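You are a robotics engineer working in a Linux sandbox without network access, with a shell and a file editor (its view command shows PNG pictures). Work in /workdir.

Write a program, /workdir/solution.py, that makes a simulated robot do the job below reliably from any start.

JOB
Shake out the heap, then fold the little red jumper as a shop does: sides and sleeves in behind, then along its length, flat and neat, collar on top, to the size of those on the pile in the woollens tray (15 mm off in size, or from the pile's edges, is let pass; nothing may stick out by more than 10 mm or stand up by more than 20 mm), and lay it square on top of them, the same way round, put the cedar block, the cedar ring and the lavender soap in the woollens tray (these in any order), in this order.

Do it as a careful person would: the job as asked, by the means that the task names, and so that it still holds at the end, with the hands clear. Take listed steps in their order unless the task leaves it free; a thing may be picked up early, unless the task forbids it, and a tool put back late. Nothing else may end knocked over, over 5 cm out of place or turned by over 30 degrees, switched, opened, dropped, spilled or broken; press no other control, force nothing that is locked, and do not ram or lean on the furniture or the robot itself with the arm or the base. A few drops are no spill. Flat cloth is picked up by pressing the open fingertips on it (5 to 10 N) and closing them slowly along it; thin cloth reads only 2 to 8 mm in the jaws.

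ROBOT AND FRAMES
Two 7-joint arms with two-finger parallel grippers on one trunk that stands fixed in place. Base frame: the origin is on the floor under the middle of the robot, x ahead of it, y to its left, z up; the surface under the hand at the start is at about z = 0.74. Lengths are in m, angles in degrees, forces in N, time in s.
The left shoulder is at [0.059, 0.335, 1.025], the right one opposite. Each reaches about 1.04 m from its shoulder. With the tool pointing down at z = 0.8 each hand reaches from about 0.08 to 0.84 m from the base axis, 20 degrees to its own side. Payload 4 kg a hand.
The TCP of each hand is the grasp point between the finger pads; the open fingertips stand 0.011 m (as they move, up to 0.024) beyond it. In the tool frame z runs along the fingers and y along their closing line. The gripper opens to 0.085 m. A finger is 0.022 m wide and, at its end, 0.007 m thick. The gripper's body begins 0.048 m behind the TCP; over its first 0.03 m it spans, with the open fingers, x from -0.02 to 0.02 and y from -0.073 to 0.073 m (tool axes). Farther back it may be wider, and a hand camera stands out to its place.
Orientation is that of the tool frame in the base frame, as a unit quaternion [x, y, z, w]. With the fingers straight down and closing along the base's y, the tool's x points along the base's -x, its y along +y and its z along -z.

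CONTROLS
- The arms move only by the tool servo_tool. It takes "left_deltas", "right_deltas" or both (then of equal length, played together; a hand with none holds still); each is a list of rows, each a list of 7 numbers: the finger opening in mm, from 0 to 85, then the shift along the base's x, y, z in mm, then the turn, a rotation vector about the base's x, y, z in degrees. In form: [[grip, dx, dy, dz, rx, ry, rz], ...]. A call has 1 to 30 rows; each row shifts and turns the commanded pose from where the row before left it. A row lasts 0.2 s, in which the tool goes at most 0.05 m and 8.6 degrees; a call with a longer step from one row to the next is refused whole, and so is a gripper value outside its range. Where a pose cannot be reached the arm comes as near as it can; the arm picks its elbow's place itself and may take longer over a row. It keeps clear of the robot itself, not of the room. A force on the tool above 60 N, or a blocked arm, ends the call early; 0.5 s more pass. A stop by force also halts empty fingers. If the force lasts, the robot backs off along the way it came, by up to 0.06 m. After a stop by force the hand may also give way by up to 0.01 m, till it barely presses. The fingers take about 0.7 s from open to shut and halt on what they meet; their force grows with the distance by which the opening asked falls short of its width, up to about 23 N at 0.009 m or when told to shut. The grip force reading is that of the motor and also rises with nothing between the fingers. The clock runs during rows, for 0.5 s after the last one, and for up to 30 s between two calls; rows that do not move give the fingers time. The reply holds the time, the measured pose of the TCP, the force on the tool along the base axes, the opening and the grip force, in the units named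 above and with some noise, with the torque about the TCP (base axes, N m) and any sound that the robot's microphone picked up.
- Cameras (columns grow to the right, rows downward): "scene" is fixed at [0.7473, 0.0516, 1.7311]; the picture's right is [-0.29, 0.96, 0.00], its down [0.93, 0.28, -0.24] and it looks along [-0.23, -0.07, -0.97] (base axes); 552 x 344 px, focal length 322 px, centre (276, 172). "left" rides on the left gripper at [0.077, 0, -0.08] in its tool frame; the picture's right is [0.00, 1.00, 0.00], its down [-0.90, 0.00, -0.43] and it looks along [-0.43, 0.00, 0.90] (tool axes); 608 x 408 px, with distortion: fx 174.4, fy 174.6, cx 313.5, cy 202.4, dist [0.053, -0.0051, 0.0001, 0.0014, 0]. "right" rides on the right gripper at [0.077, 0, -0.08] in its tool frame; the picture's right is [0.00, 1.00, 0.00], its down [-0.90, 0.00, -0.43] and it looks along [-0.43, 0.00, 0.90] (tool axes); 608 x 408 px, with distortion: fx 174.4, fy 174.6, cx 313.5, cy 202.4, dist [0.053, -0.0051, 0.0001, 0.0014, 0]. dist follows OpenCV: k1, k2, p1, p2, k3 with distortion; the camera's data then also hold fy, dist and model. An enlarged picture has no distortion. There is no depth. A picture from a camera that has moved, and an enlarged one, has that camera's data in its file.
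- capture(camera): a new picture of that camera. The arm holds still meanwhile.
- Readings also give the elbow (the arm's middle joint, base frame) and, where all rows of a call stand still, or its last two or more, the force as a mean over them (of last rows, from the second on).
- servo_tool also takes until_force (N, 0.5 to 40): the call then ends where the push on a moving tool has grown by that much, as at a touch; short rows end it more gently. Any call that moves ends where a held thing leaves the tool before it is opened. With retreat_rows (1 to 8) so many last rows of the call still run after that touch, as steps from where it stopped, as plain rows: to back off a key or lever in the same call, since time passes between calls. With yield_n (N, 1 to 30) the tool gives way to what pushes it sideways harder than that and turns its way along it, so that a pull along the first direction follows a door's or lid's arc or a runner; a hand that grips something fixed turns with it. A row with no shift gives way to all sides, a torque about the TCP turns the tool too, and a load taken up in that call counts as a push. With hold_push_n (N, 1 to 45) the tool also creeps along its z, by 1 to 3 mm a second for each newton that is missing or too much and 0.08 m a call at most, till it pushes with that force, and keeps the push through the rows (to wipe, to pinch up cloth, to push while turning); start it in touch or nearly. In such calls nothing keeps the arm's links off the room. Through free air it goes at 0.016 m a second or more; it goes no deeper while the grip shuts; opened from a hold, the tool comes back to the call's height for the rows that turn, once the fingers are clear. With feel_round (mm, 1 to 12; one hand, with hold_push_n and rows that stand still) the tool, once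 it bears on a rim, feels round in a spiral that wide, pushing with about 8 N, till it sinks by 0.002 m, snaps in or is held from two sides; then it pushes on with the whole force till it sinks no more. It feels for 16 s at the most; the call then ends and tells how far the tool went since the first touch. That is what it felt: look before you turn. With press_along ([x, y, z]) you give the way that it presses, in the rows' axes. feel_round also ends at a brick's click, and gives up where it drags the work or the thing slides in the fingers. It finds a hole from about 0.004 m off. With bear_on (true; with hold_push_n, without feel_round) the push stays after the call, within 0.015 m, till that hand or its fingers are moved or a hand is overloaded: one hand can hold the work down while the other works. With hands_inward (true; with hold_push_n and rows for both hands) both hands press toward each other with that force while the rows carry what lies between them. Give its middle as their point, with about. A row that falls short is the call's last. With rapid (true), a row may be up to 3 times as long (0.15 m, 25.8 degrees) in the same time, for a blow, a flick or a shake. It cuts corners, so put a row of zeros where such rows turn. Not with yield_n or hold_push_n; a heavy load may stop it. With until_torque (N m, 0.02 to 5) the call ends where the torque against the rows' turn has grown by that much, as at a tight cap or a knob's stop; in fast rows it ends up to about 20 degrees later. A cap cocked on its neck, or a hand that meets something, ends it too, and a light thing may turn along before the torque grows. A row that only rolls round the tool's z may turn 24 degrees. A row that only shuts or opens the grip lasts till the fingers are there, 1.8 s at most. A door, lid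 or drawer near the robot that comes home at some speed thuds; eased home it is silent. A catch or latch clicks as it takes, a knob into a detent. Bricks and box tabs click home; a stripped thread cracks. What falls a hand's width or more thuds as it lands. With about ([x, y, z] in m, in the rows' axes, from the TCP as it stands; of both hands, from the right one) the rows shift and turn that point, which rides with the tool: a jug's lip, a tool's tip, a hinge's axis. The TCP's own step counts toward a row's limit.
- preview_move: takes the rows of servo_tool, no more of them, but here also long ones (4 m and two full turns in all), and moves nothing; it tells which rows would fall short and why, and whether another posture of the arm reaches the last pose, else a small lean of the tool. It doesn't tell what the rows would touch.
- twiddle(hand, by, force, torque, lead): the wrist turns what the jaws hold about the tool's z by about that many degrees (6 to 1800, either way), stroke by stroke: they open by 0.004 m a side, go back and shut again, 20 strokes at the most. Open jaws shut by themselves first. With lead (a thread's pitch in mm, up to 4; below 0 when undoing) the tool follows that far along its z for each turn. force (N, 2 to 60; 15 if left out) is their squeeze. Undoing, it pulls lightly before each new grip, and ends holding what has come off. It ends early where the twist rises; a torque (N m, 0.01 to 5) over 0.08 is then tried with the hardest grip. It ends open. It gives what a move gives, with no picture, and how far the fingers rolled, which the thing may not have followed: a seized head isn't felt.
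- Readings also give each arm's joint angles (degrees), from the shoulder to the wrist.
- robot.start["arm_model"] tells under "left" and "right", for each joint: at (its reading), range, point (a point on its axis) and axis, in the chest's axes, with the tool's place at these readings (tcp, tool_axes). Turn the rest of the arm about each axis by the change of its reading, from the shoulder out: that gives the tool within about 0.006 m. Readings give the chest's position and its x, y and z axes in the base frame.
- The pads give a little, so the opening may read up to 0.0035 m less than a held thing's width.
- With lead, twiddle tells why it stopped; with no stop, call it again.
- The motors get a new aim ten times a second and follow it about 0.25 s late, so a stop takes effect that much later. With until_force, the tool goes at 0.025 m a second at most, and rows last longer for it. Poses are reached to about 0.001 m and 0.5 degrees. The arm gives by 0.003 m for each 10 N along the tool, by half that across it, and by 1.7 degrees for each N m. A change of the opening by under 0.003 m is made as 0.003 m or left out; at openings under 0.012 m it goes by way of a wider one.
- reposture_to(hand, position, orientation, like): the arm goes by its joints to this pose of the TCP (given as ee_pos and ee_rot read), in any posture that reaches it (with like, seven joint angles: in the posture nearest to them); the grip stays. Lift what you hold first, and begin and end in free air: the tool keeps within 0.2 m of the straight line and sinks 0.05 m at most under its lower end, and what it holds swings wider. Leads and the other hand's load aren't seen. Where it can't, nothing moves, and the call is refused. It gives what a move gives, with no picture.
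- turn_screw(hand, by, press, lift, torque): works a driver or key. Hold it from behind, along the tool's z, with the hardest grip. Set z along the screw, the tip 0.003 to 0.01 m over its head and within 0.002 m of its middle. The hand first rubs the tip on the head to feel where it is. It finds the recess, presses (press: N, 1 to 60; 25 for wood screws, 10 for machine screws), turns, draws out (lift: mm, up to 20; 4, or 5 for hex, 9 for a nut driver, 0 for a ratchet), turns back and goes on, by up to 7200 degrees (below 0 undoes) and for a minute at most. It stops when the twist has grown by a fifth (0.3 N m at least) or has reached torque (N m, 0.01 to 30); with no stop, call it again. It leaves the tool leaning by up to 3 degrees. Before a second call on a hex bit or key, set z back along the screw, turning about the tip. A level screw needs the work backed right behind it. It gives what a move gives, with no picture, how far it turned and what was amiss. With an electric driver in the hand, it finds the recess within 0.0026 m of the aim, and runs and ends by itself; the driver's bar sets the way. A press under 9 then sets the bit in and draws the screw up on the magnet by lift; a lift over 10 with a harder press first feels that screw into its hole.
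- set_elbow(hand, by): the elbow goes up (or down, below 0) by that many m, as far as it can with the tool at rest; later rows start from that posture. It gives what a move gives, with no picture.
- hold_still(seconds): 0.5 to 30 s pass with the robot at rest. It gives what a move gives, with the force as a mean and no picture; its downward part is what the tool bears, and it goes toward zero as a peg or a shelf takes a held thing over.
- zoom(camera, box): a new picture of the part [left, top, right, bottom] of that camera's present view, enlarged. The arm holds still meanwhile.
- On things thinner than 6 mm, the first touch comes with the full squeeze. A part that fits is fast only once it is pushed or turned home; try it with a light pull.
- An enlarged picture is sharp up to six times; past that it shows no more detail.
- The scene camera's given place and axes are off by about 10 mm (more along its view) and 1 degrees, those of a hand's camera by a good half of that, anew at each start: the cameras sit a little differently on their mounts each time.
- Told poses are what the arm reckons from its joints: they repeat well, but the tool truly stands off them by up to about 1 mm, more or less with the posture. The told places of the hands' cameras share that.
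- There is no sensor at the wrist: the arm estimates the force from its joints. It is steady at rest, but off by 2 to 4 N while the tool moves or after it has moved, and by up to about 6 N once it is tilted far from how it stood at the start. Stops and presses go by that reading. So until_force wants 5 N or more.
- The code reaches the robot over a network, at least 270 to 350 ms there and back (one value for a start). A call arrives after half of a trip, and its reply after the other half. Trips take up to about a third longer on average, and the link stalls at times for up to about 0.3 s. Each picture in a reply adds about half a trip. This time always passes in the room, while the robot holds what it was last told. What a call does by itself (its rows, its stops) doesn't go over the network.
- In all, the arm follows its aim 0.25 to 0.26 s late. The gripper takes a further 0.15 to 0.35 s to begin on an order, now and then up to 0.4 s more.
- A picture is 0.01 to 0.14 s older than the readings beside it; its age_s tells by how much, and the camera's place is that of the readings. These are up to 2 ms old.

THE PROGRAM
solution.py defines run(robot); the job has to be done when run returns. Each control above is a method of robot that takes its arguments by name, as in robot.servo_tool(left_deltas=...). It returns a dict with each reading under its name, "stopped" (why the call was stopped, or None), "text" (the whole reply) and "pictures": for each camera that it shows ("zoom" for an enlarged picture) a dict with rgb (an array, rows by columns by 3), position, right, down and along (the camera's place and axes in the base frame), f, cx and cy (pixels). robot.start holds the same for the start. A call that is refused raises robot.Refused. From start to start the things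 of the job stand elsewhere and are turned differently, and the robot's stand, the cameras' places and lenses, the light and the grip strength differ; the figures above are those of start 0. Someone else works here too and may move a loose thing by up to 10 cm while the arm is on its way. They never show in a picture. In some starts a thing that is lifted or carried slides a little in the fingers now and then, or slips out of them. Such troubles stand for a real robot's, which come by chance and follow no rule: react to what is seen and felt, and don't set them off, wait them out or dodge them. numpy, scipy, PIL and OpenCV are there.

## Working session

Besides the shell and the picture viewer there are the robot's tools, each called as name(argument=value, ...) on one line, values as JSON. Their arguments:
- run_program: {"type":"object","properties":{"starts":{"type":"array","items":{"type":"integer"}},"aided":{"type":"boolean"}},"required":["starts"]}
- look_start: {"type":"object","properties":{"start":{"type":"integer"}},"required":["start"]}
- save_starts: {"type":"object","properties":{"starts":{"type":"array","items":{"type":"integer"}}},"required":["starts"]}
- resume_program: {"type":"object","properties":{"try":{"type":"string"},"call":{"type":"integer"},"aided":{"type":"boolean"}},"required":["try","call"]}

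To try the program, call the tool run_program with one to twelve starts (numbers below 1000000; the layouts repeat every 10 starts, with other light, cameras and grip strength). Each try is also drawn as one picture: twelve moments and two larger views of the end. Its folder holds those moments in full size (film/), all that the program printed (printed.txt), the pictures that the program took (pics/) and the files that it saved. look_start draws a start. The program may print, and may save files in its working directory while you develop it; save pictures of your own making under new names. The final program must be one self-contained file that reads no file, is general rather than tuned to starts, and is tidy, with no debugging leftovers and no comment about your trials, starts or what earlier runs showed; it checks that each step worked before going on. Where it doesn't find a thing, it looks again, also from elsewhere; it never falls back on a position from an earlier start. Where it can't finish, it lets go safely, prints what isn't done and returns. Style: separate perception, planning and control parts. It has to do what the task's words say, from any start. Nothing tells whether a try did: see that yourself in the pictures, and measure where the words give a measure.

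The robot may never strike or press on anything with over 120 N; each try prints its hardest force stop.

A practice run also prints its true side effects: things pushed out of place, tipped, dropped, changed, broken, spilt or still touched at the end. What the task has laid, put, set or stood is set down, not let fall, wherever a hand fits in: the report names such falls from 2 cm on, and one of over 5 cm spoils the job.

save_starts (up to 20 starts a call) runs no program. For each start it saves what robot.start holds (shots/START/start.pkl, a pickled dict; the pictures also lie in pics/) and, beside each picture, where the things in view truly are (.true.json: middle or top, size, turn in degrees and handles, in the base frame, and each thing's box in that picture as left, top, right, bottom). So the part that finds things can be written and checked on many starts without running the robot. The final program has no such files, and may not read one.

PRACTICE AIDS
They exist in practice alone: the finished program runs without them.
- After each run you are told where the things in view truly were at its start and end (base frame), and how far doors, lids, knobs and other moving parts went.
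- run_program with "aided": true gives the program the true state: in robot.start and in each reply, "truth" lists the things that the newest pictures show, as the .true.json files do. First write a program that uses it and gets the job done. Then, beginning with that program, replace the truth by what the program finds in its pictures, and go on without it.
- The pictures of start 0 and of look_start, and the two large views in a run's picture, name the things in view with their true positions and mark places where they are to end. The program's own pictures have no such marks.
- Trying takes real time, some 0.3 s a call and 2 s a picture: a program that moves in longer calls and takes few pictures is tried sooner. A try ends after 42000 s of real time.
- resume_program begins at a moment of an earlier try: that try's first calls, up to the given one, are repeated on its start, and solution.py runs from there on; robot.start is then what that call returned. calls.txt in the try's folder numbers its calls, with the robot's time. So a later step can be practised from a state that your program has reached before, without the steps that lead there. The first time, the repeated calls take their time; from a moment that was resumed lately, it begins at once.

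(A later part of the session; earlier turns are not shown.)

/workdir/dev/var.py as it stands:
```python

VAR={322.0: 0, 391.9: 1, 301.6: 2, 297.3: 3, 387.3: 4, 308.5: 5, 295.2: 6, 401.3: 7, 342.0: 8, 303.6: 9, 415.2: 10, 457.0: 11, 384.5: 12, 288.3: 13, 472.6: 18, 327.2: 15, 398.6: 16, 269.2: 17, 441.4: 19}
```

run_program(starts=[0,1,2,3,4,5,6,7,8,9,10,11], aided=true)

```text
start 0: the program ran to its end; ended at 789 s after 318 calls; force stops 0; side effects: none; picture: runs/014_start0/film.png
truly, at the start (base frame, m): little red jumper middle [0.471, -0.312, 0.764], its own corners (two of the hem, then the upper outer ends) [[0.484, -0.216, 0.745], [0.559, -0.398, 0.743], [0.496, -0.355, 0.748], [0.416, -0.318, 0.743]], the middle of its top edge [0.537, -0.288, 0.741], 20% lying open; cedar block middle [0.666, 0.179, 0.75], turned -82.0 degrees; woollens tray top [0.415, 0.075, 0.745], turned -88.0 degrees; cedar ring middle [0.631, -0.098, 0.748], turned 74.0 degrees; lavender soap middle [0.717, -0.227, 0.75], turned -65.0 degrees; folded jumper middle [0.435, 0.045, 0.783], turned -87.0 degrees; folded jumper middle [0.439, 0.053, 0.758], turned -90.0 degrees; woollens tray middle [0.415, 0.075, 0.751], turned -88.0 degrees
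truly, at the end (base frame, m): little red jumper middle [0.471, -0.312, 0.764], its own corners (two of the hem, then the upper outer ends) [[0.484, -0.216, 0.745], [0.559, -0.398, 0.743], [0.496, -0.355, 0.748], [0.416, -0.318, 0.743]], the middle of its top edge [0.537, -0.288, 0.741], 20% lying open; cedar block middle [0.425, 0.17, 0.755], turned -178.0 degrees; woollens tray top [0.415, 0.075, 0.745], turned -88.0 degrees; cedar ring middle [0.498, 0.172, 0.753], turned 19.0 degrees; lavender soap middle [0.353, 0.17, 0.755], turned -179.0 degrees; folded jumper middle [0.435, 0.045, 0.783], turned -87.0 degrees; woollens tray middle [0.415, 0.075, 0.751], turned -88.0 degrees; folded jumper middle [0.439, 0.053, 0.758], turned -90.0 degrees

start 1: the program ran to its end; ended at 744 s after 300 calls; force stops 0; side effects: none; picture: runs/014_start1/film.png
truly, at the start (base frame, m): little red jumper middle [0.471, -0.312, 0.764], its own corners (two of the hem, then the upper outer ends) [[0.484, -0.216, 0.745], [0.559, -0.398, 0.743], [0.496, -0.355, 0.748], [0.416, -0.318, 0.743]], the middle of its top edge [0.537, -0.288, 0.741], 20% lying open; cedar block middle [0.66, 0.085, 0.75], turned -47.0 degrees; woollens tray top [0.418, 0.028, 0.745], turned -93.0 degrees; cedar ring middle [0.698, -0.065, 0.748], turned 66.0 degrees; lavender soap middle [0.693, 0.004, 0.75], turned -81.0 degrees; folded jumper middle [0.435, -0.004, 0.783], turned -92.0 degrees; folded jumper middle [0.444, 0.004, 0.758], turned -95.0 degrees; woollens tray middle [0.418, 0.028, 0.751], turned -93.0 degrees
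truly, at the end (base frame, m): little red jumper middle [0.471, -0.312, 0.764], its own corners (two of the hem, then the upper outer ends) [[0.484, -0.216, 0.745], [0.559, -0.398, 0.743], [0.496, -0.355, 0.748], [0.416, -0.318, 0.743]], the middle of its top edge [0.537, -0.288, 0.741], 20% lying open; cedar block middle [0.509, 0.118, 0.755], turned 177.0 degrees; woollens tray top [0.418, 0.028, 0.745], turned -93.0 degrees; cedar ring middle [0.437, 0.12, 0.753], turned 6.0 degrees; lavender soap middle [0.365, 0.125, 0.755], turned -93.0 degrees; folded jumper middle [0.435, -0.004, 0.783], turned -92.0 degrees; woollens tray middle [0.418, 0.028, 0.751], turned -93.0 degrees; folded jumper middle [0.444, 0.004, 0.758], turned -95.0 degrees
truly, parts that move: light switch rocker turns from -7 (shut) to 7 (open) degrees: 7 at the start, 7 to 7 on the way, 7 at the end

start 2: the program ran to its end; ended at 747 s after 294 calls; force stops 0; side effects: none; picture: runs/014_start2/film.png
truly, at the start (base frame, m): little red jumper middle [0.464, -0.33, 0.763], its own corners (two of the hem, then the upper outer ends) [[0.377, -0.369, 0.742], [0.375, -0.301, 0.743], [0.463, -0.256, 0.753], [0.527, -0.364, 0.745]], the middle of its top edge [0.486, -0.276, 0.742], 20% lying open; cedar block middle [0.716, 0.087, 0.75], turned -68.0 degrees; woollens tray top [0.417, 0.051, 0.745], turned -93.0 degrees; cedar ring middle [0.626, -0.067, 0.748], turned 59.0 degrees; lavender soap middle [0.699, -0.081, 0.75], turned -91.0 degrees; folded jumper middle [0.434, 0.019, 0.783], turned -92.0 degrees; folded jumper middle [0.443, 0.027, 0.758], turned -95.0 degrees; woollens tray middle [0.417, 0.051, 0.751], turned -93.0 degrees
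truly, at the end (base frame, m): little red jumper middle [0.464, -0.33, 0.763], its own corners (two of the hem, then the upper outer ends) [[0.377, -0.369, 0.742], [0.375, -0.301, 0.743], [0.463, -0.256, 0.753], [0.527, -0.364, 0.745]], the middle of its top edge [0.486, -0.276, 0.742], 20% lying open; cedar block middle [0.435, 0.144, 0.755], turned 177.0 degrees; woollens tray top [0.417, 0.051, 0.745], turned -93.0 degrees; cedar ring middle [0.506, 0.141, 0.753], turned 2.0 degrees; lavender soap middle [0.363, 0.149, 0.755], turned 177.0 degrees; folded jumper middle [0.434, 0.019, 0.783], turned -92.0 degrees; woollens tray middle [0.417, 0.051, 0.751], turned -93.0 degrees; folded jumper middle [0.443, 0.027, 0.758], turned -95.0 degrees

start 3: the program ran to its end; ended at 703 s after 277 calls; force stops 0; side effects: none; picture: runs/014_start3/film.png
truly, at the start (base frame, m): little red jumper middle [0.464, -0.33, 0.763], its own corners (two of the hem, then the upper outer ends) [[0.377, -0.369, 0.742], [0.375, -0.301, 0.743], [0.463, -0.256, 0.753], [0.527, -0.364, 0.745]], the middle of its top edge [0.486, -0.276, 0.742], 20% lying open; cedar block middle [0.713, 0.145, 0.75], turned -75.0 degrees; woollens tray top [0.429, 0.034, 0.745], turned -88.0 degrees; cedar ring middle [0.747, -0.148, 0.748], turned 127.0 degrees; lavender soap middle [0.632, -0.105, 0.75], turned -85.0 degrees; folded jumper middle [0.449, 0.005, 0.783], turned -87.0 degrees; folded jumper middle [0.453, 0.013, 0.758], turned -90.0 degrees; woollens tray middle [0.429, 0.034, 0.751], turned -88.0 degrees
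truly, at the end (base frame, m): little red jumper middle [0.464, -0.33, 0.763], its own corners (two of the hem, then the upper outer ends) [[0.377, -0.369, 0.742], [0.375, -0.301, 0.743], [0.463, -0.256, 0.753], [0.527, -0.364, 0.745]], the middle of its top edge [0.486, -0.276, 0.742], 20% lying open; cedar block middle [0.44, 0.131, 0.755], turned -178.0 degrees; woollens tray top [0.429, 0.034, 0.745], turned -88.0 degrees; cedar ring middle [0.511, 0.132, 0.753], turned 20.0 degrees; lavender soap middle [0.367, 0.128, 0.755], turned -178.0 degrees; folded jumper middle [0.449, 0.005, 0.783], turned -87.0 degrees; woollens tray middle [0.429, 0.034, 0.751], turned -88.0 degrees; folded jumper middle [0.453, 0.013, 0.758], turned -90.0 degrees

start 4: the program ran to its end; ended at 745 s after 308 calls; force stops 0; side effects: none; picture: runs/014_start4/film.png
truly, at the start (base frame, m): little red jumper middle [0.464, -0.33, 0.763], its own corners (two of the hem, then the upper outer ends) [[0.377, -0.369, 0.742], [0.375, -0.301, 0.743], [0.463, -0.256, 0.753], [0.527, -0.364, 0.745]], the middle of its top edge [0.486, -0.276, 0.742], 20% lying open; cedar block middle [0.733, 0.167, 0.75], turned -85.0 degrees; woollens tray top [0.412, 0.092, 0.745], turned -91.0 degrees; cedar ring middle [0.624, 0.024, 0.748], turned 102.0 degrees; lavender soap middle [0.7, -0.191, 0.75], turned -79.0 degrees; folded jumper middle [0.43, 0.061, 0.783], turned -89.0 degrees; folded jumper middle [0.437, 0.069, 0.758], turned -92.0 degrees; woollens tray middle [0.412, 0.092, 0.751], turned -91.0 degrees
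truly, at the end (base frame, m): little red jumper middle [0.464, -0.33, 0.763], its own corners (two of the hem, then the upper outer ends) [[0.377, -0.369, 0.742], [0.375, -0.301, 0.743], [0.463, -0.256, 0.753], [0.527, -0.364, 0.745]], the middle of its top edge [0.486, -0.276, 0.742], 20% lying open; cedar block middle [0.426, 0.187, 0.755], turned 180.0 degrees; woollens tray top [0.412, 0.092, 0.745], turned -91.0 degrees; cedar ring middle [0.498, 0.187, 0.753], turned 40.0 degrees; lavender soap middle [0.353, 0.187, 0.755], turned -180.0 degrees; folded jumper middle [0.43, 0.061, 0.783], turned -89.0 degrees; woollens tray middle [0.412, 0.092, 0.751], turned -91.0 degrees; folded jumper middle [0.437, 0.069, 0.758], turned -92.0 degrees

start 5: the program ran to its end; ended at 872 s after 372 calls; force stops 0; side effects: none; picture: runs/014_start5/film.png
truly, at the start (base frame, m): little red jumper middle [0.459, -0.318, 0.764], its own corners (two of the hem, then the upper outer ends) [[0.446, -0.414, 0.745], [0.371, -0.232, 0.743], [0.435, -0.275, 0.748], [0.514, -0.312, 0.743]], the middle of its top edge [0.393, -0.342, 0.741], 20% lying open; cedar block middle [0.636, 0.142, 0.75], turned -99.0 degrees; woollens tray top [0.413, 0.005, 0.745], turned -93.0 degrees; cedar ring middle [0.697, 0.074, 0.748], turned 53.0 degrees; lavender soap middle [0.679, -0.115, 0.75], turned -91.0 degrees; folded jumper middle [0.431, -0.026, 0.783], turned -91.0 degrees; folded jumper middle [0.438, -0.018, 0.758], turned -94.0 degrees; woollens tray middle [0.413, 0.005, 0.751], turned -93.0 degrees
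truly, at the end (base frame, m): little red jumper middle [0.459, -0.318, 0.764], its own corners (two of the hem, then the upper outer ends) [[0.446, -0.414, 0.745], [0.371, -0.232, 0.743], [0.435, -0.275, 0.748], [0.514, -0.312, 0.743]], the middle of its top edge [0.393, -0.342, 0.741], 20% lying open; cedar block middle [0.431, 0.116, 0.772], turned 178.0 degrees; woollens tray top [0.413, 0.005, 0.745], turned -93.0 degrees; cedar ring middle [0.433, 0.113, 0.753], turned -25.0 degrees; lavender soap middle [0.36, 0.117, 0.755], turned 178.0 degrees; folded jumper middle [0.444, -0.007, 0.783], turned -103.0 degrees; woollens tray middle [0.413, 0.005, 0.751], turned -93.0 degrees; folded jumper middle [0.44, -0.016, 0.758], turned -95.0 degrees

start 6: the program ran to its end; ended at 782 s after 316 calls; force stops 0; side effects: none; picture: runs/014_start6/film.png
truly, at the start (base frame, m): little red jumper middle [0.459, -0.318, 0.764], its own corners (two of the hem, then the upper outer ends) [[0.446, -0.414, 0.745], [0.371, -0.232, 0.743], [0.435, -0.275, 0.748], [0.514, -0.312, 0.743]], the middle of its top edge [0.393, -0.342, 0.741], 20% lying open; cedar block middle [0.639, 0.173, 0.75], turned -99.0 degrees; woollens tray top [0.429, 0.065, 0.745], turned -85.0 degrees; cedar ring middle [0.694, 0.071, 0.748], turned 86.0 degrees; lavender soap middle [0.692, -0.176, 0.75], turned -76.0 degrees; folded jumper middle [0.451, 0.037, 0.783], turned -84.0 degrees; folded jumper middle [0.453, 0.049, 0.758], turned -86.0 degrees; woollens tray middle [0.429, 0.065, 0.751], turned -85.0 degrees
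truly, at the end (base frame, m): little red jumper middle [0.459, -0.318, 0.764], its own corners (two of the hem, then the upper outer ends) [[0.446, -0.414, 0.745], [0.371, -0.232, 0.743], [0.435, -0.275, 0.748], [0.514, -0.312, 0.743]], the middle of its top edge [0.393, -0.342, 0.741], 20% lying open; cedar block middle [0.507, 0.167, 0.755], turned -175.0 degrees; woollens tray top [0.429, 0.065, 0.745], turned -85.0 degrees; cedar ring middle [0.435, 0.162, 0.753], turned 23.0 degrees; lavender soap middle [0.363, 0.154, 0.755], turned -175.0 degrees; folded jumper middle [0.451, 0.037, 0.783], turned -84.0 degrees; woollens tray middle [0.429, 0.065, 0.751], turned -85.0 degrees; folded jumper middle [0.453, 0.049, 0.758], turned -86.0 degrees

start 7: the program ran to its end; ended at 765 s after 312 calls; force stops 0; side effects: none; picture: runs/014_start7/film.png
truly, at the start (base frame, m): little red jumper middle [0.464, -0.33, 0.763], its own corners (two of the hem, then the upper outer ends) [[0.377, -0.369, 0.742], [0.375, -0.301, 0.743], [0.463, -0.256, 0.753], [0.527, -0.364, 0.745]], the middle of its top edge [0.486, -0.276, 0.742], 20% lying open; cedar block middle [0.706, -0.055, 0.75], turned -114.0 degrees; woollens tray top [0.442, 0.087, 0.745], turned -93.0 degrees; cedar ring middle [0.68, 0.065, 0.748], turned 74.0 degrees; lavender soap middle [0.741, -0.14, 0.75], turned -107.0 degrees; folded jumper middle [0.459, 0.056, 0.783], turned -92.0 degrees; folded jumper middle [0.468, 0.063, 0.758], turned -95.0 degrees; woollens tray middle [0.442, 0.087, 0.751], turned -93.0 degrees
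truly, at the end (base frame, m): little red jumper middle [0.464, -0.33, 0.763], its own corners (two of the hem, then the upper outer ends) [[0.377, -0.369, 0.742], [0.375, -0.301, 0.743], [0.463, -0.256, 0.753], [0.527, -0.364, 0.745]], the middle of its top edge [0.486, -0.276, 0.742], 20% lying open; cedar block middle [0.459, 0.182, 0.755], turned 176.0 degrees; woollens tray top [0.442, 0.087, 0.745], turned -93.0 degrees; cedar ring middle [0.532, 0.179, 0.753], turned 5.0 degrees; lavender soap middle [0.388, 0.185, 0.755], turned 177.0 degrees; folded jumper middle [0.459, 0.056, 0.783], turned -92.0 degrees; woollens tray middle [0.442, 0.087, 0.751], turned -93.0 degrees; folded jumper middle [0.468, 0.063, 0.758], turned -95.0 degrees

start 8: the program ran to its end; ended at 769 s after 318 calls; force stops 0; side effects: none; picture: runs/014_start8/film.png
truly, at the start (base frame, m): little red jumper middle [0.459, -0.317, 0.764], its own corners (two of the hem, then the upper outer ends) [[0.446, -0.414, 0.745], [0.371, -0.232, 0.743], [0.435, -0.275, 0.748], [0.514, -0.312, 0.743]], the middle of its top edge [0.393, -0.341, 0.741], 20% lying open; cedar block middle [0.69, 0.035, 0.75], turned -121.0 degrees; woollens tray top [0.418, 0.036, 0.745], turned -89.0 degrees; cedar ring middle [0.648, -0.092, 0.748], turned 117.0 degrees; lavender soap middle [0.737, -0.231, 0.75], turned -110.0 degrees; folded jumper middle [0.438, 0.006, 0.783], turned -87.0 degrees; folded jumper middle [0.443, 0.015, 0.758], turned -90.0 degrees; woollens tray middle [0.418, 0.036, 0.751], turned -89.0 degrees
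truly, at the end (base frame, m): little red jumper middle [0.459, -0.317, 0.764], its own corners (two of the hem, then the upper outer ends) [[0.446, -0.414, 0.745], [0.371, -0.232, 0.743], [0.435, -0.275, 0.748], [0.514, -0.312, 0.743]], the middle of its top edge [0.393, -0.341, 0.741], 20% lying open; cedar block middle [0.429, 0.132, 0.755], turned -177.0 degrees; woollens tray top [0.418, 0.036, 0.745], turned -89.0 degrees; cedar ring middle [0.501, 0.134, 0.753], turned 63.0 degrees; lavender soap middle [0.357, 0.129, 0.755], turned -178.0 degrees; folded jumper middle [0.438, 0.006, 0.783], turned -87.0 degrees; woollens tray middle [0.418, 0.036, 0.751], turned -89.0 degrees; folded jumper middle [0.443, 0.015, 0.758], turned -90.0 degrees

start 9: the program ran to its end; ended at 789 s after 319 calls; force stops 0; side effects: none; picture: runs/014_start9/film.png
truly, at the start (base frame, m): little red jumper middle [0.471, -0.312, 0.764], its own corners (two of the hem, then the upper outer ends) [[0.484, -0.216, 0.745], [0.559, -0.398, 0.743], [0.496, -0.355, 0.748], [0.416, -0.318, 0.743]], the middle of its top edge [0.537, -0.288, 0.741], 20% lying open; cedar block middle [0.661, 0.156, 0.75], turned -52.0 degrees; woollens tray top [0.422, 0.082, 0.745], turned -83.0 degrees; cedar ring middle [0.654, -0.016, 0.748], turned 75.0 degrees; lavender soap middle [0.697, -0.087, 0.75], turned -78.0 degrees; folded jumper middle [0.445, 0.054, 0.783], turned -82.0 degrees; folded jumper middle [0.447, 0.069, 0.758], turned -85.0 degrees; woollens tray middle [0.422, 0.082, 0.751], turned -83.0 degrees
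truly, at the end (base frame, m): little red jumper middle [0.471, -0.312, 0.764], its own corners (two of the hem, then the upper outer ends) [[0.484, -0.216, 0.745], [0.559, -0.398, 0.743], [0.496, -0.355, 0.748], [0.416, -0.318, 0.743]], the middle of its top edge [0.537, -0.288, 0.741], 20% lying open; cedar block middle [0.423, 0.179, 0.755], turned -173.0 degrees; woollens tray top [0.422, 0.082, 0.745], turned -84.0 degrees; cedar ring middle [0.496, 0.185, 0.753], turned 25.0 degrees; lavender soap middle [0.351, 0.171, 0.755], turned -175.0 degrees; folded jumper middle [0.444, 0.054, 0.783], turned -82.0 degrees; woollens tray middle [0.422, 0.082, 0.751], turned -84.0 degrees; folded jumper middle [0.446, 0.069, 0.758], turned -85.0 degrees

start 10: the program ran to its end; ended at 759 s after 311 calls; force stops 0; side effects: none; picture: runs/014_start10/film.png
truly, at the start (base frame, m): little red jumper middle [0.471, -0.312, 0.764], its own corners (two of the hem, then the upper outer ends) [[0.484, -0.216, 0.745], [0.559, -0.398, 0.743], [0.496, -0.355, 0.748], [0.416, -0.318, 0.743]], the middle of its top edge [0.537, -0.288, 0.741], 20% lying open; cedar block middle [0.666, 0.179, 0.75], turned -82.0 degrees; woollens tray top [0.415, 0.075, 0.745], turned -88.0 degrees; cedar ring middle [0.631, -0.098, 0.748], turned 74.0 degrees; lavender soap middle [0.717, -0.227, 0.75], turned -65.0 degrees; folded jumper middle [0.435, 0.045, 0.783], turned -87.0 degrees; folded jumper middle [0.439, 0.053, 0.758], turned -90.0 degrees; woollens tray middle [0.415, 0.075, 0.751], turned -88.0 degrees
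truly, at the end (base frame, m): little red jumper middle [0.471, -0.312, 0.764], its own corners (two of the hem, then the upper outer ends) [[0.484, -0.216, 0.745], [0.559, -0.398, 0.743], [0.496, -0.355, 0.748], [0.416, -0.318, 0.743]], the middle of its top edge [0.537, -0.288, 0.741], 20% lying open; cedar block middle [0.424, 0.17, 0.755], turned -178.0 degrees; woollens tray top [0.415, 0.075, 0.745], turned -88.0 degrees; cedar ring middle [0.497, 0.173, 0.753], turned 29.0 degrees; lavender soap middle [0.353, 0.167, 0.755], turned -179.0 degrees; folded jumper middle [0.435, 0.045, 0.783], turned -87.0 degrees; woollens tray middle [0.415, 0.075, 0.751], turned -88.0 degrees; folded jumper middle [0.439, 0.053, 0.758], turned -90.0 degrees

start 11: the program ran to its end; ended at 696 s after 271 calls; force stops 0; side effects: none; picture: runs/014_start11/film.png
truly, at the start (base frame, m): little red jumper middle [0.471, -0.312, 0.764], its own corners (two of the hem, then the upper outer ends) [[0.484, -0.216, 0.745], [0.559, -0.398, 0.743], [0.496, -0.355, 0.748], [0.416, -0.318, 0.743]], the middle of its top edge [0.537, -0.288, 0.741], 20% lying open; cedar block middle [0.66, 0.085, 0.75], turned -47.0 degrees; woollens tray top [0.418, 0.028, 0.745], turned -93.0 degrees; cedar ring middle [0.698, -0.065, 0.748], turned 66.0 degrees; lavender soap middle [0.693, 0.004, 0.75], turned -81.0 degrees; folded jumper middle [0.435, -0.004, 0.783], turned -92.0 degrees; folded jumper middle [0.444, 0.004, 0.758], turned -95.0 degrees; woollens tray middle [0.418, 0.028, 0.751], turned -93.0 degrees
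truly, at the end (base frame, m): little red jumper middle [0.471, -0.312, 0.764], its own corners (two of the hem, then the upper outer ends) [[0.484, -0.216, 0.745], [0.559, -0.398, 0.743], [0.496, -0.355, 0.748], [0.416, -0.318, 0.743]], the middle of its top edge [0.537, -0.288, 0.741], 20% lying open; cedar block middle [0.508, 0.118, 0.755], turned 177.0 degrees; woollens tray top [0.418, 0.028, 0.745], turned -93.0 degrees; cedar ring middle [0.436, 0.121, 0.753], turned 8.0 degrees; lavender soap middle [0.364, 0.126, 0.755], turned -93.0 degrees; folded jumper middle [0.435, -0.004, 0.783], turned -92.0 degrees; woollens tray middle [0.418, 0.028, 0.751], turned -93.0 degrees; folded jumper middle [0.444, 0.004, 0.758], turned -95.0 degrees
```

```bash
cd /workdir/runs; for k in 0 1 2 3 4 5 6 7 8 9 10 11; do echo "== $k"; grep -E "text|SHORT|SETBACK|Stopped|undone|real|Error" 014_start$k/log.txt | cut -c1-200 | sort | uniq -c | head; done; grep -nE "stowed" 014_start5/log.txt | cut -c1-200
```

```text
== 0
      1      text: stopped in row 3 (left hand): the force on the tool changed by as much as was asked; the commanded pose now lies on the row's line, as far along as the tool got
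      2      text: stopped in row 5 (left hand): the force on the tool changed by as much as was asked; the commanded pose now lies on the row's line, as far along as the tool got
      1 real 1934
      1 undone []
== 1
      1      text: stopped in row 5 (left hand): the force on the tool changed by as much as was asked; the commanded pose now lies on the row's line, as far along as the tool got
      1 real 1883
      1 undone []
== 2
      2      text: stopped in row 5 (left hand): the force on the tool changed by as much as was asked; the commanded pose now lies on the row's line, as far along as the tool got
      1 real 1804
      1 undone []
== 3
      3      text: stopped in row 5 (left hand): the force on the tool changed by as much as was asked; the commanded pose now lies on the row's line, as far along as the tool got
      1 real 1744
      1 undone []
== 4
      1      text: stopped in row 5 (left hand): the force on the tool changed by as much as was asked; the commanded pose now lies on the row's line, as far along as the tool got
      1 real 1819
      1 undone []
== 5
      1      text: stopped in row 3 (left hand): the force on the tool changed by as much as was asked; the commanded pose now lies on the row's line, as far along as the tool got
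      1      text: stopped in row 4 (left hand): the force on the tool changed by as much as was asked; the commanded pose now lies on the row's line, as far along as the tool got
      1      text: stopped in row 5 (left hand): the force on the tool changed by as much as was asked; the commanded pose now lies on the row's line, as far along as the tool got
      1 real 2136
      1 undone ["the packet's size is off", "the cedar block isn't seen in the tray", "the cedar ring isn't seen in the tray"]
== 6
      2      text: stopped in row 5 (left hand): the force on the tool changed by as much as was asked; the commanded pose now lies on the row's line, as far along as the tool got
      1 real 1917
      1 undone []
== 7
      2      text: stopped in row 5 (left hand): the force on the tool changed by as much as was asked; the commanded pose now lies on the row's line, as far along as the tool got
      1 real 1937
      1 undone []
== 8
      2      text: stopped in row 5 (left hand): the force on the tool changed by as much as was asked; the commanded pose now lies on the row's line, as far along as the tool got
      1      text: stopped in row 6 (right hand): the held thing left the tool; the commanded pose is now the measured one
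      1 real 1902
      1 undone []
== 9
      2      text: stopped in row 5 (left hand): the force on the tool changed by as much as was asked; the commanded pose now lies on the row's line, as far along as the tool got
      1 real 2005
      1 undone []
== 10
      1      text: stopped in row 4 (right hand): the force on the tool changed by as much as was asked; the commanded pose now lies on the row's line, as far along as the tool got
      1 real 1941
      1 undone []
== 11
      1      text: stopped in row 5 (left hand): the force on the tool changed by as much as was asked; the commanded pose now lies on the row's line, as far along as the tool got
      1 real 1725
      1 undone []
312:stowed []
331:stowed [('lavender soap', array([0.361, 0.116]))]
350:stowed [('lavender soap', array([0.361, 0.116]))]
357:stowed [('lavender soap', array([0.361, 0.116]))]
376:stowed [('lavender soap', array([0.361, 0.116]))]
383:stowed [('lavender soap', array([0.361, 0.116]))]
390:stowed [('lavender soap', array([0.361, 0.116]))]
397:stowed [('lavender soap', array([0.361, 0.116]))]
404:stowed [('lavender soap', array([0.361, 0.117]))]
411:stowed [('lavender soap', array([0.361, 0.116]))]
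418:stowed [('lavender soap', array([0.361, 0.116]))]
425:stowed [('lavender soap', array([0.36 , 0.116]))]
432:stowed [('lavender soap', array([0.361, 0.116]))]
```

View /workdir/runs/014_start5/film.png

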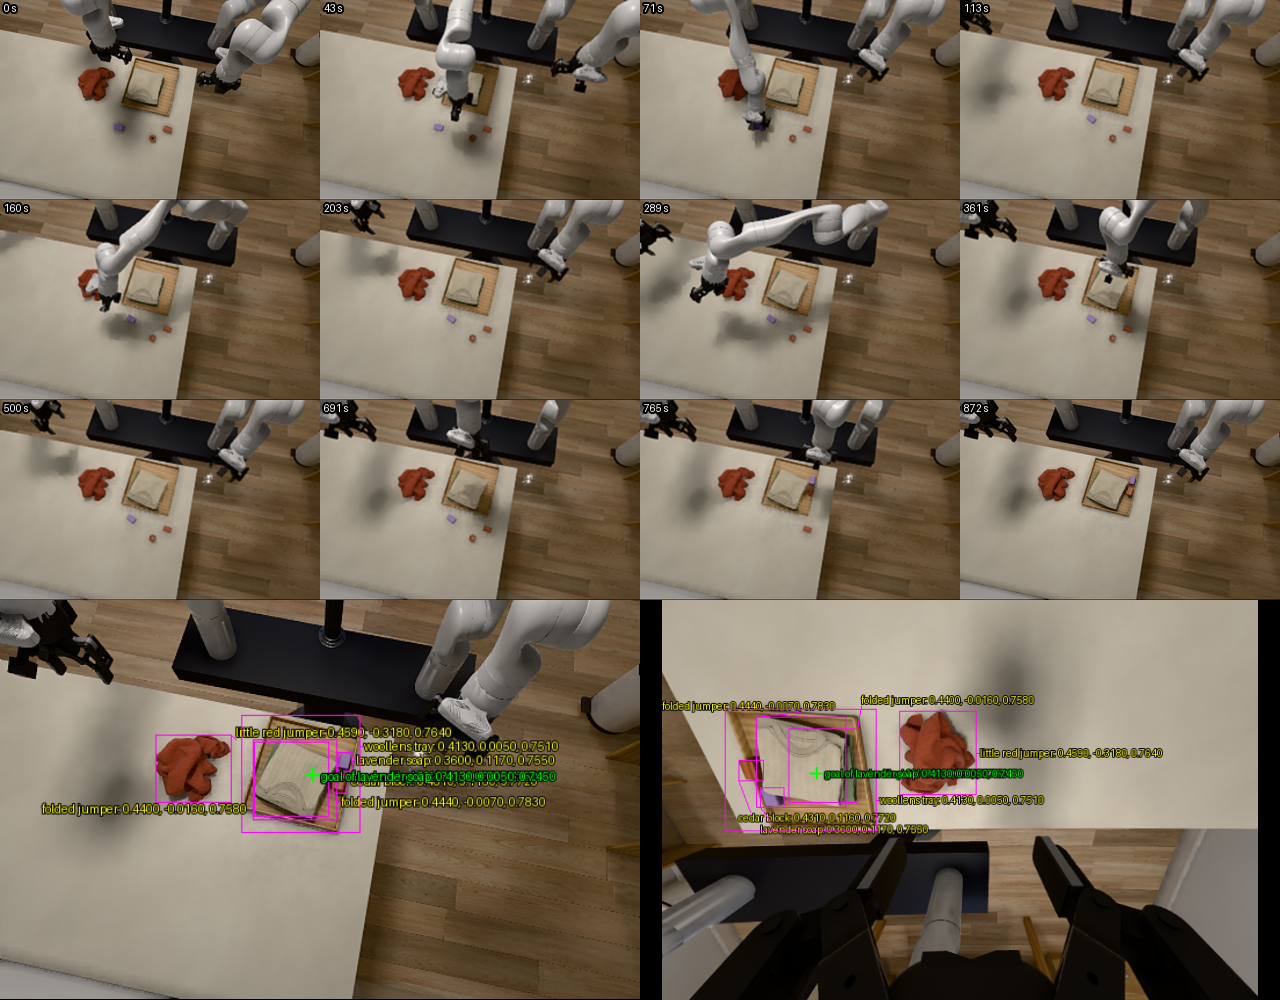

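```bash
cd /workdir/dev; wc -l src/*.py e8.py dry.py; cat build.sh; ls ../runs/014_start5; head -c 9000 ../runs/014_start5/log.txt
```

```text
   69 src/00_head.py
   95 src/10_camera.py
   95 src/15_things.py
   80 src/17_tray.py
  313 src/20_cloth.py
  169 src/30_tool.py
  203 src/35_paths.py
   56 src/40_grasp.py
  145 src/50_control.py
  385 src/60_job.py
   53 e8.py
   52 dry.py
 1715 total
#!/bin/bash
# usage: build.sh [experiment.py]   (with the development wrapper);  build.sh final
cd /workdir/dev
if [ "$1" = final ]; then cat src/*.py > ../solution.py; else cat src/*.py var.py $1 devwrap.py > ../solution.py; fi
calls.txt
film
film.png
log.txt
pics
printed.txt
solution.py
variant 5
[1] repos n0 16s t=8.9 R[0.44,-0.33,1.08] w85.1 F[0.7,-0.5,0.4] q[-49,22,-70,88,20,84,-21]
[2] repos n0 17s t=17.8 L[0.44,0.33,1.079] w85.1 F[2.4,1.2,-0.7] q[-25,12,-31,89,6,81,-6]
[3] servo n4r 3s t=19.5 L[0.579,0.079,1.12] w85.1 F[0.7,0.1,-0.5] q[14,35,-32,50,24,92,-38]
[4] capture left T [[0.446,-0.414,0.745],[0.371,-0.232,0.743],[0.435,-0.275,0.748],[0.514,-0.312,0.743]] [0.393, -0.342, 0.741] 0.2 0.828
[5] servo n5r 5s t=22.4 L[0.62,0.1,1.001] w85.1 F[1.9,-0.4,-0.3] q[-10,54,-69,58,38,83,48]
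[6] capture left T [[0.446,-0.414,0.745],[0.371,-0.232,0.743],[0.435,-0.275,0.748],[0.514,-0.312,0.743]] [0.393, -0.342, 0.741] 0.2 0.828
[7] servo n5r 6s t=25.9 L[0.62,0.051,0.93] w85.1 F[1.0,0.4,-0.4] q[37,39,12,74,0,54,-28]
[8] capture left T [[0.446,-0.414,0.745],[0.371,-0.232,0.743],[0.435,-0.275,0.748],[0.514,-0.312,0.743]] [0.393, -0.342, 0.741] 0.2 0.828
[9] servo n5r 4s t=28.5 L[0.6,-0.0,0.981] w85.1 F[1.2,2.2,0.2] q[67,56,81,67,-55,80,-91]
[10] capture left T [[0.446,-0.414,0.745],[0.371,-0.232,0.743],[0.435,-0.275,0.748],[0.514,-0.312,0.743]] [0.393, -0.342, 0.741] 0.2 0.828
[11] servo n6r 6s t=32.6 L[0.421,0.38,1.1] w85.1 F[1.1,0.7,-1.9] q[-4,7,4,89,0,84,9]
[12] servo n4r 3s t=34.4 R[0.58,-0.08,1.119] w85.1 F[-1.3,-1.5,-0.5] q[7,40,-54,49,39,97,-46]
[13] capture right T [[0.446,-0.414,0.745],[0.371,-0.232,0.743],[0.435,-0.275,0.748],[0.514,-0.312,0.743]] [0.393, -0.342, 0.741] 0.2 0.828
[14] servo n5r 4s t=37.4 R[0.62,-0.1,1.0] w85.1 F[0.6,-2.3,-1.2] q[-11,61,-85,58,52,89,41]
[15] capture right T [[0.446,-0.414,0.745],[0.371,-0.232,0.743],[0.435,-0.275,0.748],[0.514,-0.312,0.743]] [0.393, -0.342, 0.741] 0.2 0.828
[16] servo n5r 5s t=40.2 R[0.62,-0.05,0.93] w85.1 F[0.8,-2.1,0.6] q[27,39,-6,74,14,55,-38]
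[17] capture right T [[0.446,-0.414,0.745],[0.371,-0.232,0.743],[0.435,-0.275,0.748],[0.514,-0.312,0.743]] [0.393, -0.342, 0.741] 0.2 0.828
[18] servo n5r 4s t=42.7 R[0.6,0.001,0.98] w85.1 F[-0.2,-2.7,1.1] q[64,49,65,67,-41,72,-98]
[19] capture right T [[0.446,-0.414,0.745],[0.371,-0.232,0.743],[0.435,-0.275,0.748],[0.514,-0.312,0.743]] [0.393, -0.342, 0.741] 0.2 0.828
[20] servo n6r 5s t=46.0 R[0.419,-0.379,1.1] w85.1 F[0.0,1.3,-0.2] q[-21,7,-15,89,1,84,7]
[21] repos n0 8s t=51.2 R[0.43,-0.4,1.12] w85.1 F[-0.7,-2.1,-0.1] q[-75,21,-87,88,22,84,-12]
[22] servo n5r 5s t=53.9 L[0.37,0.021,1.121] w85.1 F[-0.2,-0.5,-0.8] q[34,18,-16,72,5,91,-49]
[23] capture left T [[0.446,-0.414,0.745],[0.371,-0.232,0.743],[0.435,-0.275,0.748],[0.514,-0.312,0.743]] [0.393, -0.342, 0.741] 0.2 0.828
Box(frame=Frame(origin=array([ 0.431, -0.025]), angle=np.float64(-3.044150478754771)), size=array([0.178, 0.182])) Box(frame=Frame(origin=array([0.415, 0.007]), angle=np.float64(-2.640956850507028)), size=array([0.264, 0.281])) {'left': array([-0.011,  0.01 ,  0.001,  0.005, -0.002,  0.003]), 'right': array([ 0.   ,  0.001,  0.016,  0.   , -0.003,  0.002])}
[24] servo n3r 7s t=57.6 L[0.4,0.299,1.051] w85.1 F[1.7,0.7,0.4] q[1,-1,1,108,-5,64,32]
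[25] repos n0 4s t=59.8 L[0.4,0.3,1.05] w85.1 F[1.6,-0.1,-0.3] q[1,-1,1,108,-6,65,32]
[26] servo n5r 5s t=61.9 R[0.618,-0.098,1.106] w85.1 F[0.0,-1.9,-1.4] q[-3,42,-66,55,44,88,-23]
[27] capture right T [[0.446,-0.414,0.745],[0.371,-0.232,0.743],[0.435,-0.275,0.748],[0.514,-0.312,0.743]] [0.393, -0.342, 0.741] 0.2 0.828
[28] servo n3r 3s t=64.1 R[0.636,-0.13,0.956] w85.1 F[0.8,-1.8,-1.1] q[-10,48,-61,76,50,67,-33]
[29] capture right T [[0.446,-0.414,0.745],[0.371,-0.232,0.743],[0.435,-0.275,0.748],[0.514,-0.312,0.743]] [0.393, -0.342, 0.741] 0.2 0.828
[30] servo n4r 4s t=66.8 R[0.674,-0.114,0.796] w70.4 F[-0.7,-4.1,1.7] q[17,49,-14,93,67,24,-83]
[31] servo n4 4s t=68.9 R[0.674,-0.114,0.766] w70.4 F[-1.1,-2.6,1.5] q[20,52,-9,94,71,20,-89]
[32] servo n1 3s t=70.7 R[0.675,-0.114,0.766] w49.9 F[-1.1,-2.9,2.1] q[20,52,-9,94,71,20,-89]
[33] servo n3 4s t=72.2 R[0.674,-0.115,0.806] w49.9 F[1.1,-0.6,0.5] q[16,48,-15,93,65,25,-81]
[34] servo n4 4s t=74.0 R[0.616,-0.057,0.794] w49.9 F[-0.8,-1.5,2.4] q[36,51,-6,87,53,41,-104]
[35] servo n5 4s t=76.0 R[0.617,-0.058,0.766] w49.9 F[0.8,-1.3,5.7] q[37,54,-4,87,54,38,-107]
[36] servo n5 5s t=78.2 R[0.602,-0.052,0.825] w64.0 F[0.9,-1.5,-0.1] q[36,47,-8,88,51,44,-103]
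[37] servo n3 3s t=79.8 R[0.603,-0.051,0.927] w64.0 F[0.1,-1.9,0.7] q[34,39,-12,82,44,55,-92]
[38] servo n3r 4s t=82.0 R[0.618,-0.099,1.106] w85.1 F[1.1,-3.1,-1.2] q[-4,43,-68,56,46,88,-24]
[39] capture right T [[0.446,-0.414,0.745],[0.371,-0.232,0.743],[0.435,-0.275,0.748],[0.514,-0.312,0.743]] [0.393, -0.342, 0.741] 0.2 0.828
ROUND 0 J {'hem': (0.072, 0.02), 'side_turn': (0.199, 0.148), 'sleeve_shift': 0.045} K {'top': 0.154, 'ridge': -0.051} P 2
[40] repos n0 9s t=86.7 R[0.43,-0.4,1.119] w85.1 F[0.9,-0.7,0.3] q[-75,21,-87,88,22,84,-12]
[41] servo n4r 4s t=89.3 R[0.459,-0.319,0.879] w85.1 F[0.1,-0.1,-0.8] q[-16,27,-24,109,14,47,-76]
[42] servo n1 2s t=90.3 R[0.459,-0.319,0.88] w85.1 F[0.1,-0.2,-0.7] q[-16,27,-24,109,15,47,-76]
[43] servo n1 4s t=92.2 R[0.459,-0.319,0.879] w0.0 F[0.0,-0.2,-0.7] q[-16,27,-24,109,15,47,-76]
[44] servo n9r 6s t=95.0 R[0.46,-0.722,1.316] w0.0 F[-0.4,-2.8,-0.6] q[-27,20,-7,48,44,91,-60]
[45] servo n9r 7s t=98.7 R[0.459,-0.722,1.315] w0.0 F[0.4,1.1,0.0] q[-28,20,-8,49,44,91,-60]
[46] servo n9r 7s t=102.1 R[0.458,-0.248,0.926] w0.0 F[0.6,-0.5,1.0] q[5,25,-28,105,34,62,-121]
[47] servo n9r 8s t=106.3 R[0.458,-0.193,1.011] w85.1 F[0.7,-2.9,0.0] q[7,22,-32,92,26,76,-116]
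[48] repos n0 11s t=112.8 R[0.421,-0.5,1.12] w85.1 F[2.2,-0.5,-0.1] q[-83,31,-92,84,32,90,-6]
strand End(xy=array([ 0.46 , -0.199]), angle=89.74431681711314) End(xy=array([ 0.494, -0.663]), angle=-79.27784938623519) False
strand End(xy=array([ 0.46 , -0.199]), angle=89.74431681711314) End(xy=array([ 0.494, -0.663]), angle=-79.27784938623519) False
[49] servo n4r 6s t=115.8 R[0.494,-0.663,0.871] w70.4 F[1.6,-3.6,-0.9] q[-62,51,-48,79,39,68,-70]
[50] capture right T [[0.446,-0.414,0.745],[0.371,-0.232,0.743],[0.435,-0.275,0.748],[0.514,-0.312,0.743]] [0.393, -0.342, 0.741] 0.2 0.828
[51] servo n9 5s t=119.7 R[0.494,-0.664,0.88] w0.0 F[1.3,-0.4,-1.7] q[-62,50,-49,78,38,69,-69]
[52] servo n9r 6s t=123.0 R[0.453,-0.928,1.516] w0.0 F[-0.3,0.0,2.5] q[-62,26,-43,38,71,56,-50]
[53] servo n9r 5s t=126.0 R[0.454,-0.702,1.32] w0.0 F[1.0,-0.1,1.1] q[-64,5,-48,82,57,63,-72]
[54] servo n9r 8s t=129.4 R[0.458,-0.195,0.883] w0.0 F[0.0,-0.8,-0.5] q[-6,41,-57,104,52,70,-142]
[55] servo n8 7s t=133.9 R[0.458,-0.194,1.012] w85.1 F[0.9,0.0,0.0] q[-10,32,-64,91,41,86,-129]
[56] repos n0 11s t=141.1 R[0.42,-0.5,1.12] w85.1 F[1.0,-1.6,-0.1] q[-83,31,-92,84,32,90,-6]
strand End(xy=array([ 0.46 , -0.199]), angle=89.77594388239743) End(xy=array([ 0.409, -0.874]), angle=-96.91289790603113) True
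strand End(xy=array([ 0.46 , -0.199]), angle=89.77594388239743) End(xy=array([ 0.409, -0.874]), angle=-96.91289790603113) True
[57] servo n6r 7s t=145.1 L[0.462,-0.194,0.874] w70.4 F[0.8,0.1,-0.7] q[39,50,-20,65,8,55,36] R[0.409,-0.873,0.872] w70.4 F[-1.0,1.1,0.0] q[-78,77,-91,49,80,99,111]
[58] capture left T [[0.446,-0.414,0.745],[0.371,-0.232,0.743],[0.435,-0.275,0.748],[0.514,-0.312,0.743]] [0.393, -0.342, 0.741] 0.2 0.828
[59] capture right T [[0.446,-0.414,0.745],[0.371,-0.232,0.743],[0.435,-0.275,0.748],[0.514,-0.312,0.743]] [0.393, -0.342, 0.741] 0.2 0.828
[60] servo n9 6s t=150.1 L[0.461,-0.195,0.88] w0.0 F[1.5,-0.2,-0.4] q[39,50,-20,65,8,56,36] R[0.409,-0.872,0.879] w0.0 F[-0.4,0.8,0.3] q[-78,76,-91,49,80,100,110]
[61] servo n9r 6s t=153.4 L[0.392,-0.16,1.174] w0.0 F[0.6,-0.1,-0.3] q[59,33,-14,42,26,95,25] R[0.39,-0.852,1.174] w0.0 F[2.2,-2.9,0.8] q[-84,56,-107,34,68,107,124]
[62] servo n9r 6s t=156.6 L[0.282,-0.159,1.175] w0.0 F[0.2,-0.3,0.2] q[73,26,-6,52,22,95,15] R[0.281,-0.852,1.175] w0.0 F[0.7,-3.0,0.7] q[-100,54,-106,44,58,107,128]
[63] servo n9 6s t=160.2 L[0.606,-0.155,0.908] w0.0 F[0.2,-0.5,-0.8] q[40,50,-9,60,17,50,39] R[0.603,-0.855,0.907] w0.0 F[2.7,-0.7,-0.4] q[-68,77,-89,37,65,79,121]
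[64] servo n9 7s t=165.0 L[0.647,-0.155,1.011] w85.1 F[0.5,1.2,2.0] q[38,52,-11,36,15,70,46] R[0.644,-0.854,1.009] w85.1 F[0.4,0.9,0.8] q[-64,70,-90,30,65,78,120]
[65] servo n5r 3s t=167.5 L[0.4,0.3,1.05] w85.1 F[1.7,0.9,0.2] q[3,-1,3,108,-6,64,32]
[66] repos n0 4s t=170.0 L[0.4,0.3,1.05] w85.1 F[2.2,1.0,0.4] q[4,-1,3,108,-6,65,31]
[67] repos n0 12s t=177.3 R[0.42,-0.5,1.12] w85.1 F[0.6,-2.4,-1.2] q[-83,31,-93,84,32,89,-6]
strand End(xy=array([ 0.445, -0.149]), angle=101.50119241687455) End(xy=array([ 0.619, -0.85 ]), angle=-77.3251272405144) True
[68] repos n0 3s t=179.2 R[0.488,-0.498,1.12] w85.1 F[-0.8,-1.2,1.6] q[-66,33,-78,74,33,91,-6]
[69] servo n8r 7s t=182.5 L[0.315,-0.429,0.881] w31.9 F[1.5,0.5,0.2] q[66,64,-19,35,18,61,-1] R[0.373,-0.662,0.88] w31.9 F[1.6,-2.1,0.9] q[-85,80,-104,88,70,105,96]
[70] capture left T [[0.446,-0.414,0.745],[0.371,-0.232,0.743],[0.435,-0.275,0.748],[0.514,-0.312,0.743]] [0.393, -0.342, 0.741] 0.2 0.828
[71] capture right T [[0.446,-0.414,0.745],[0.371,-0.232,0.743],[0.435,-0.275,0.748],[0.514,-0.312,0.743]] [0.393,
```

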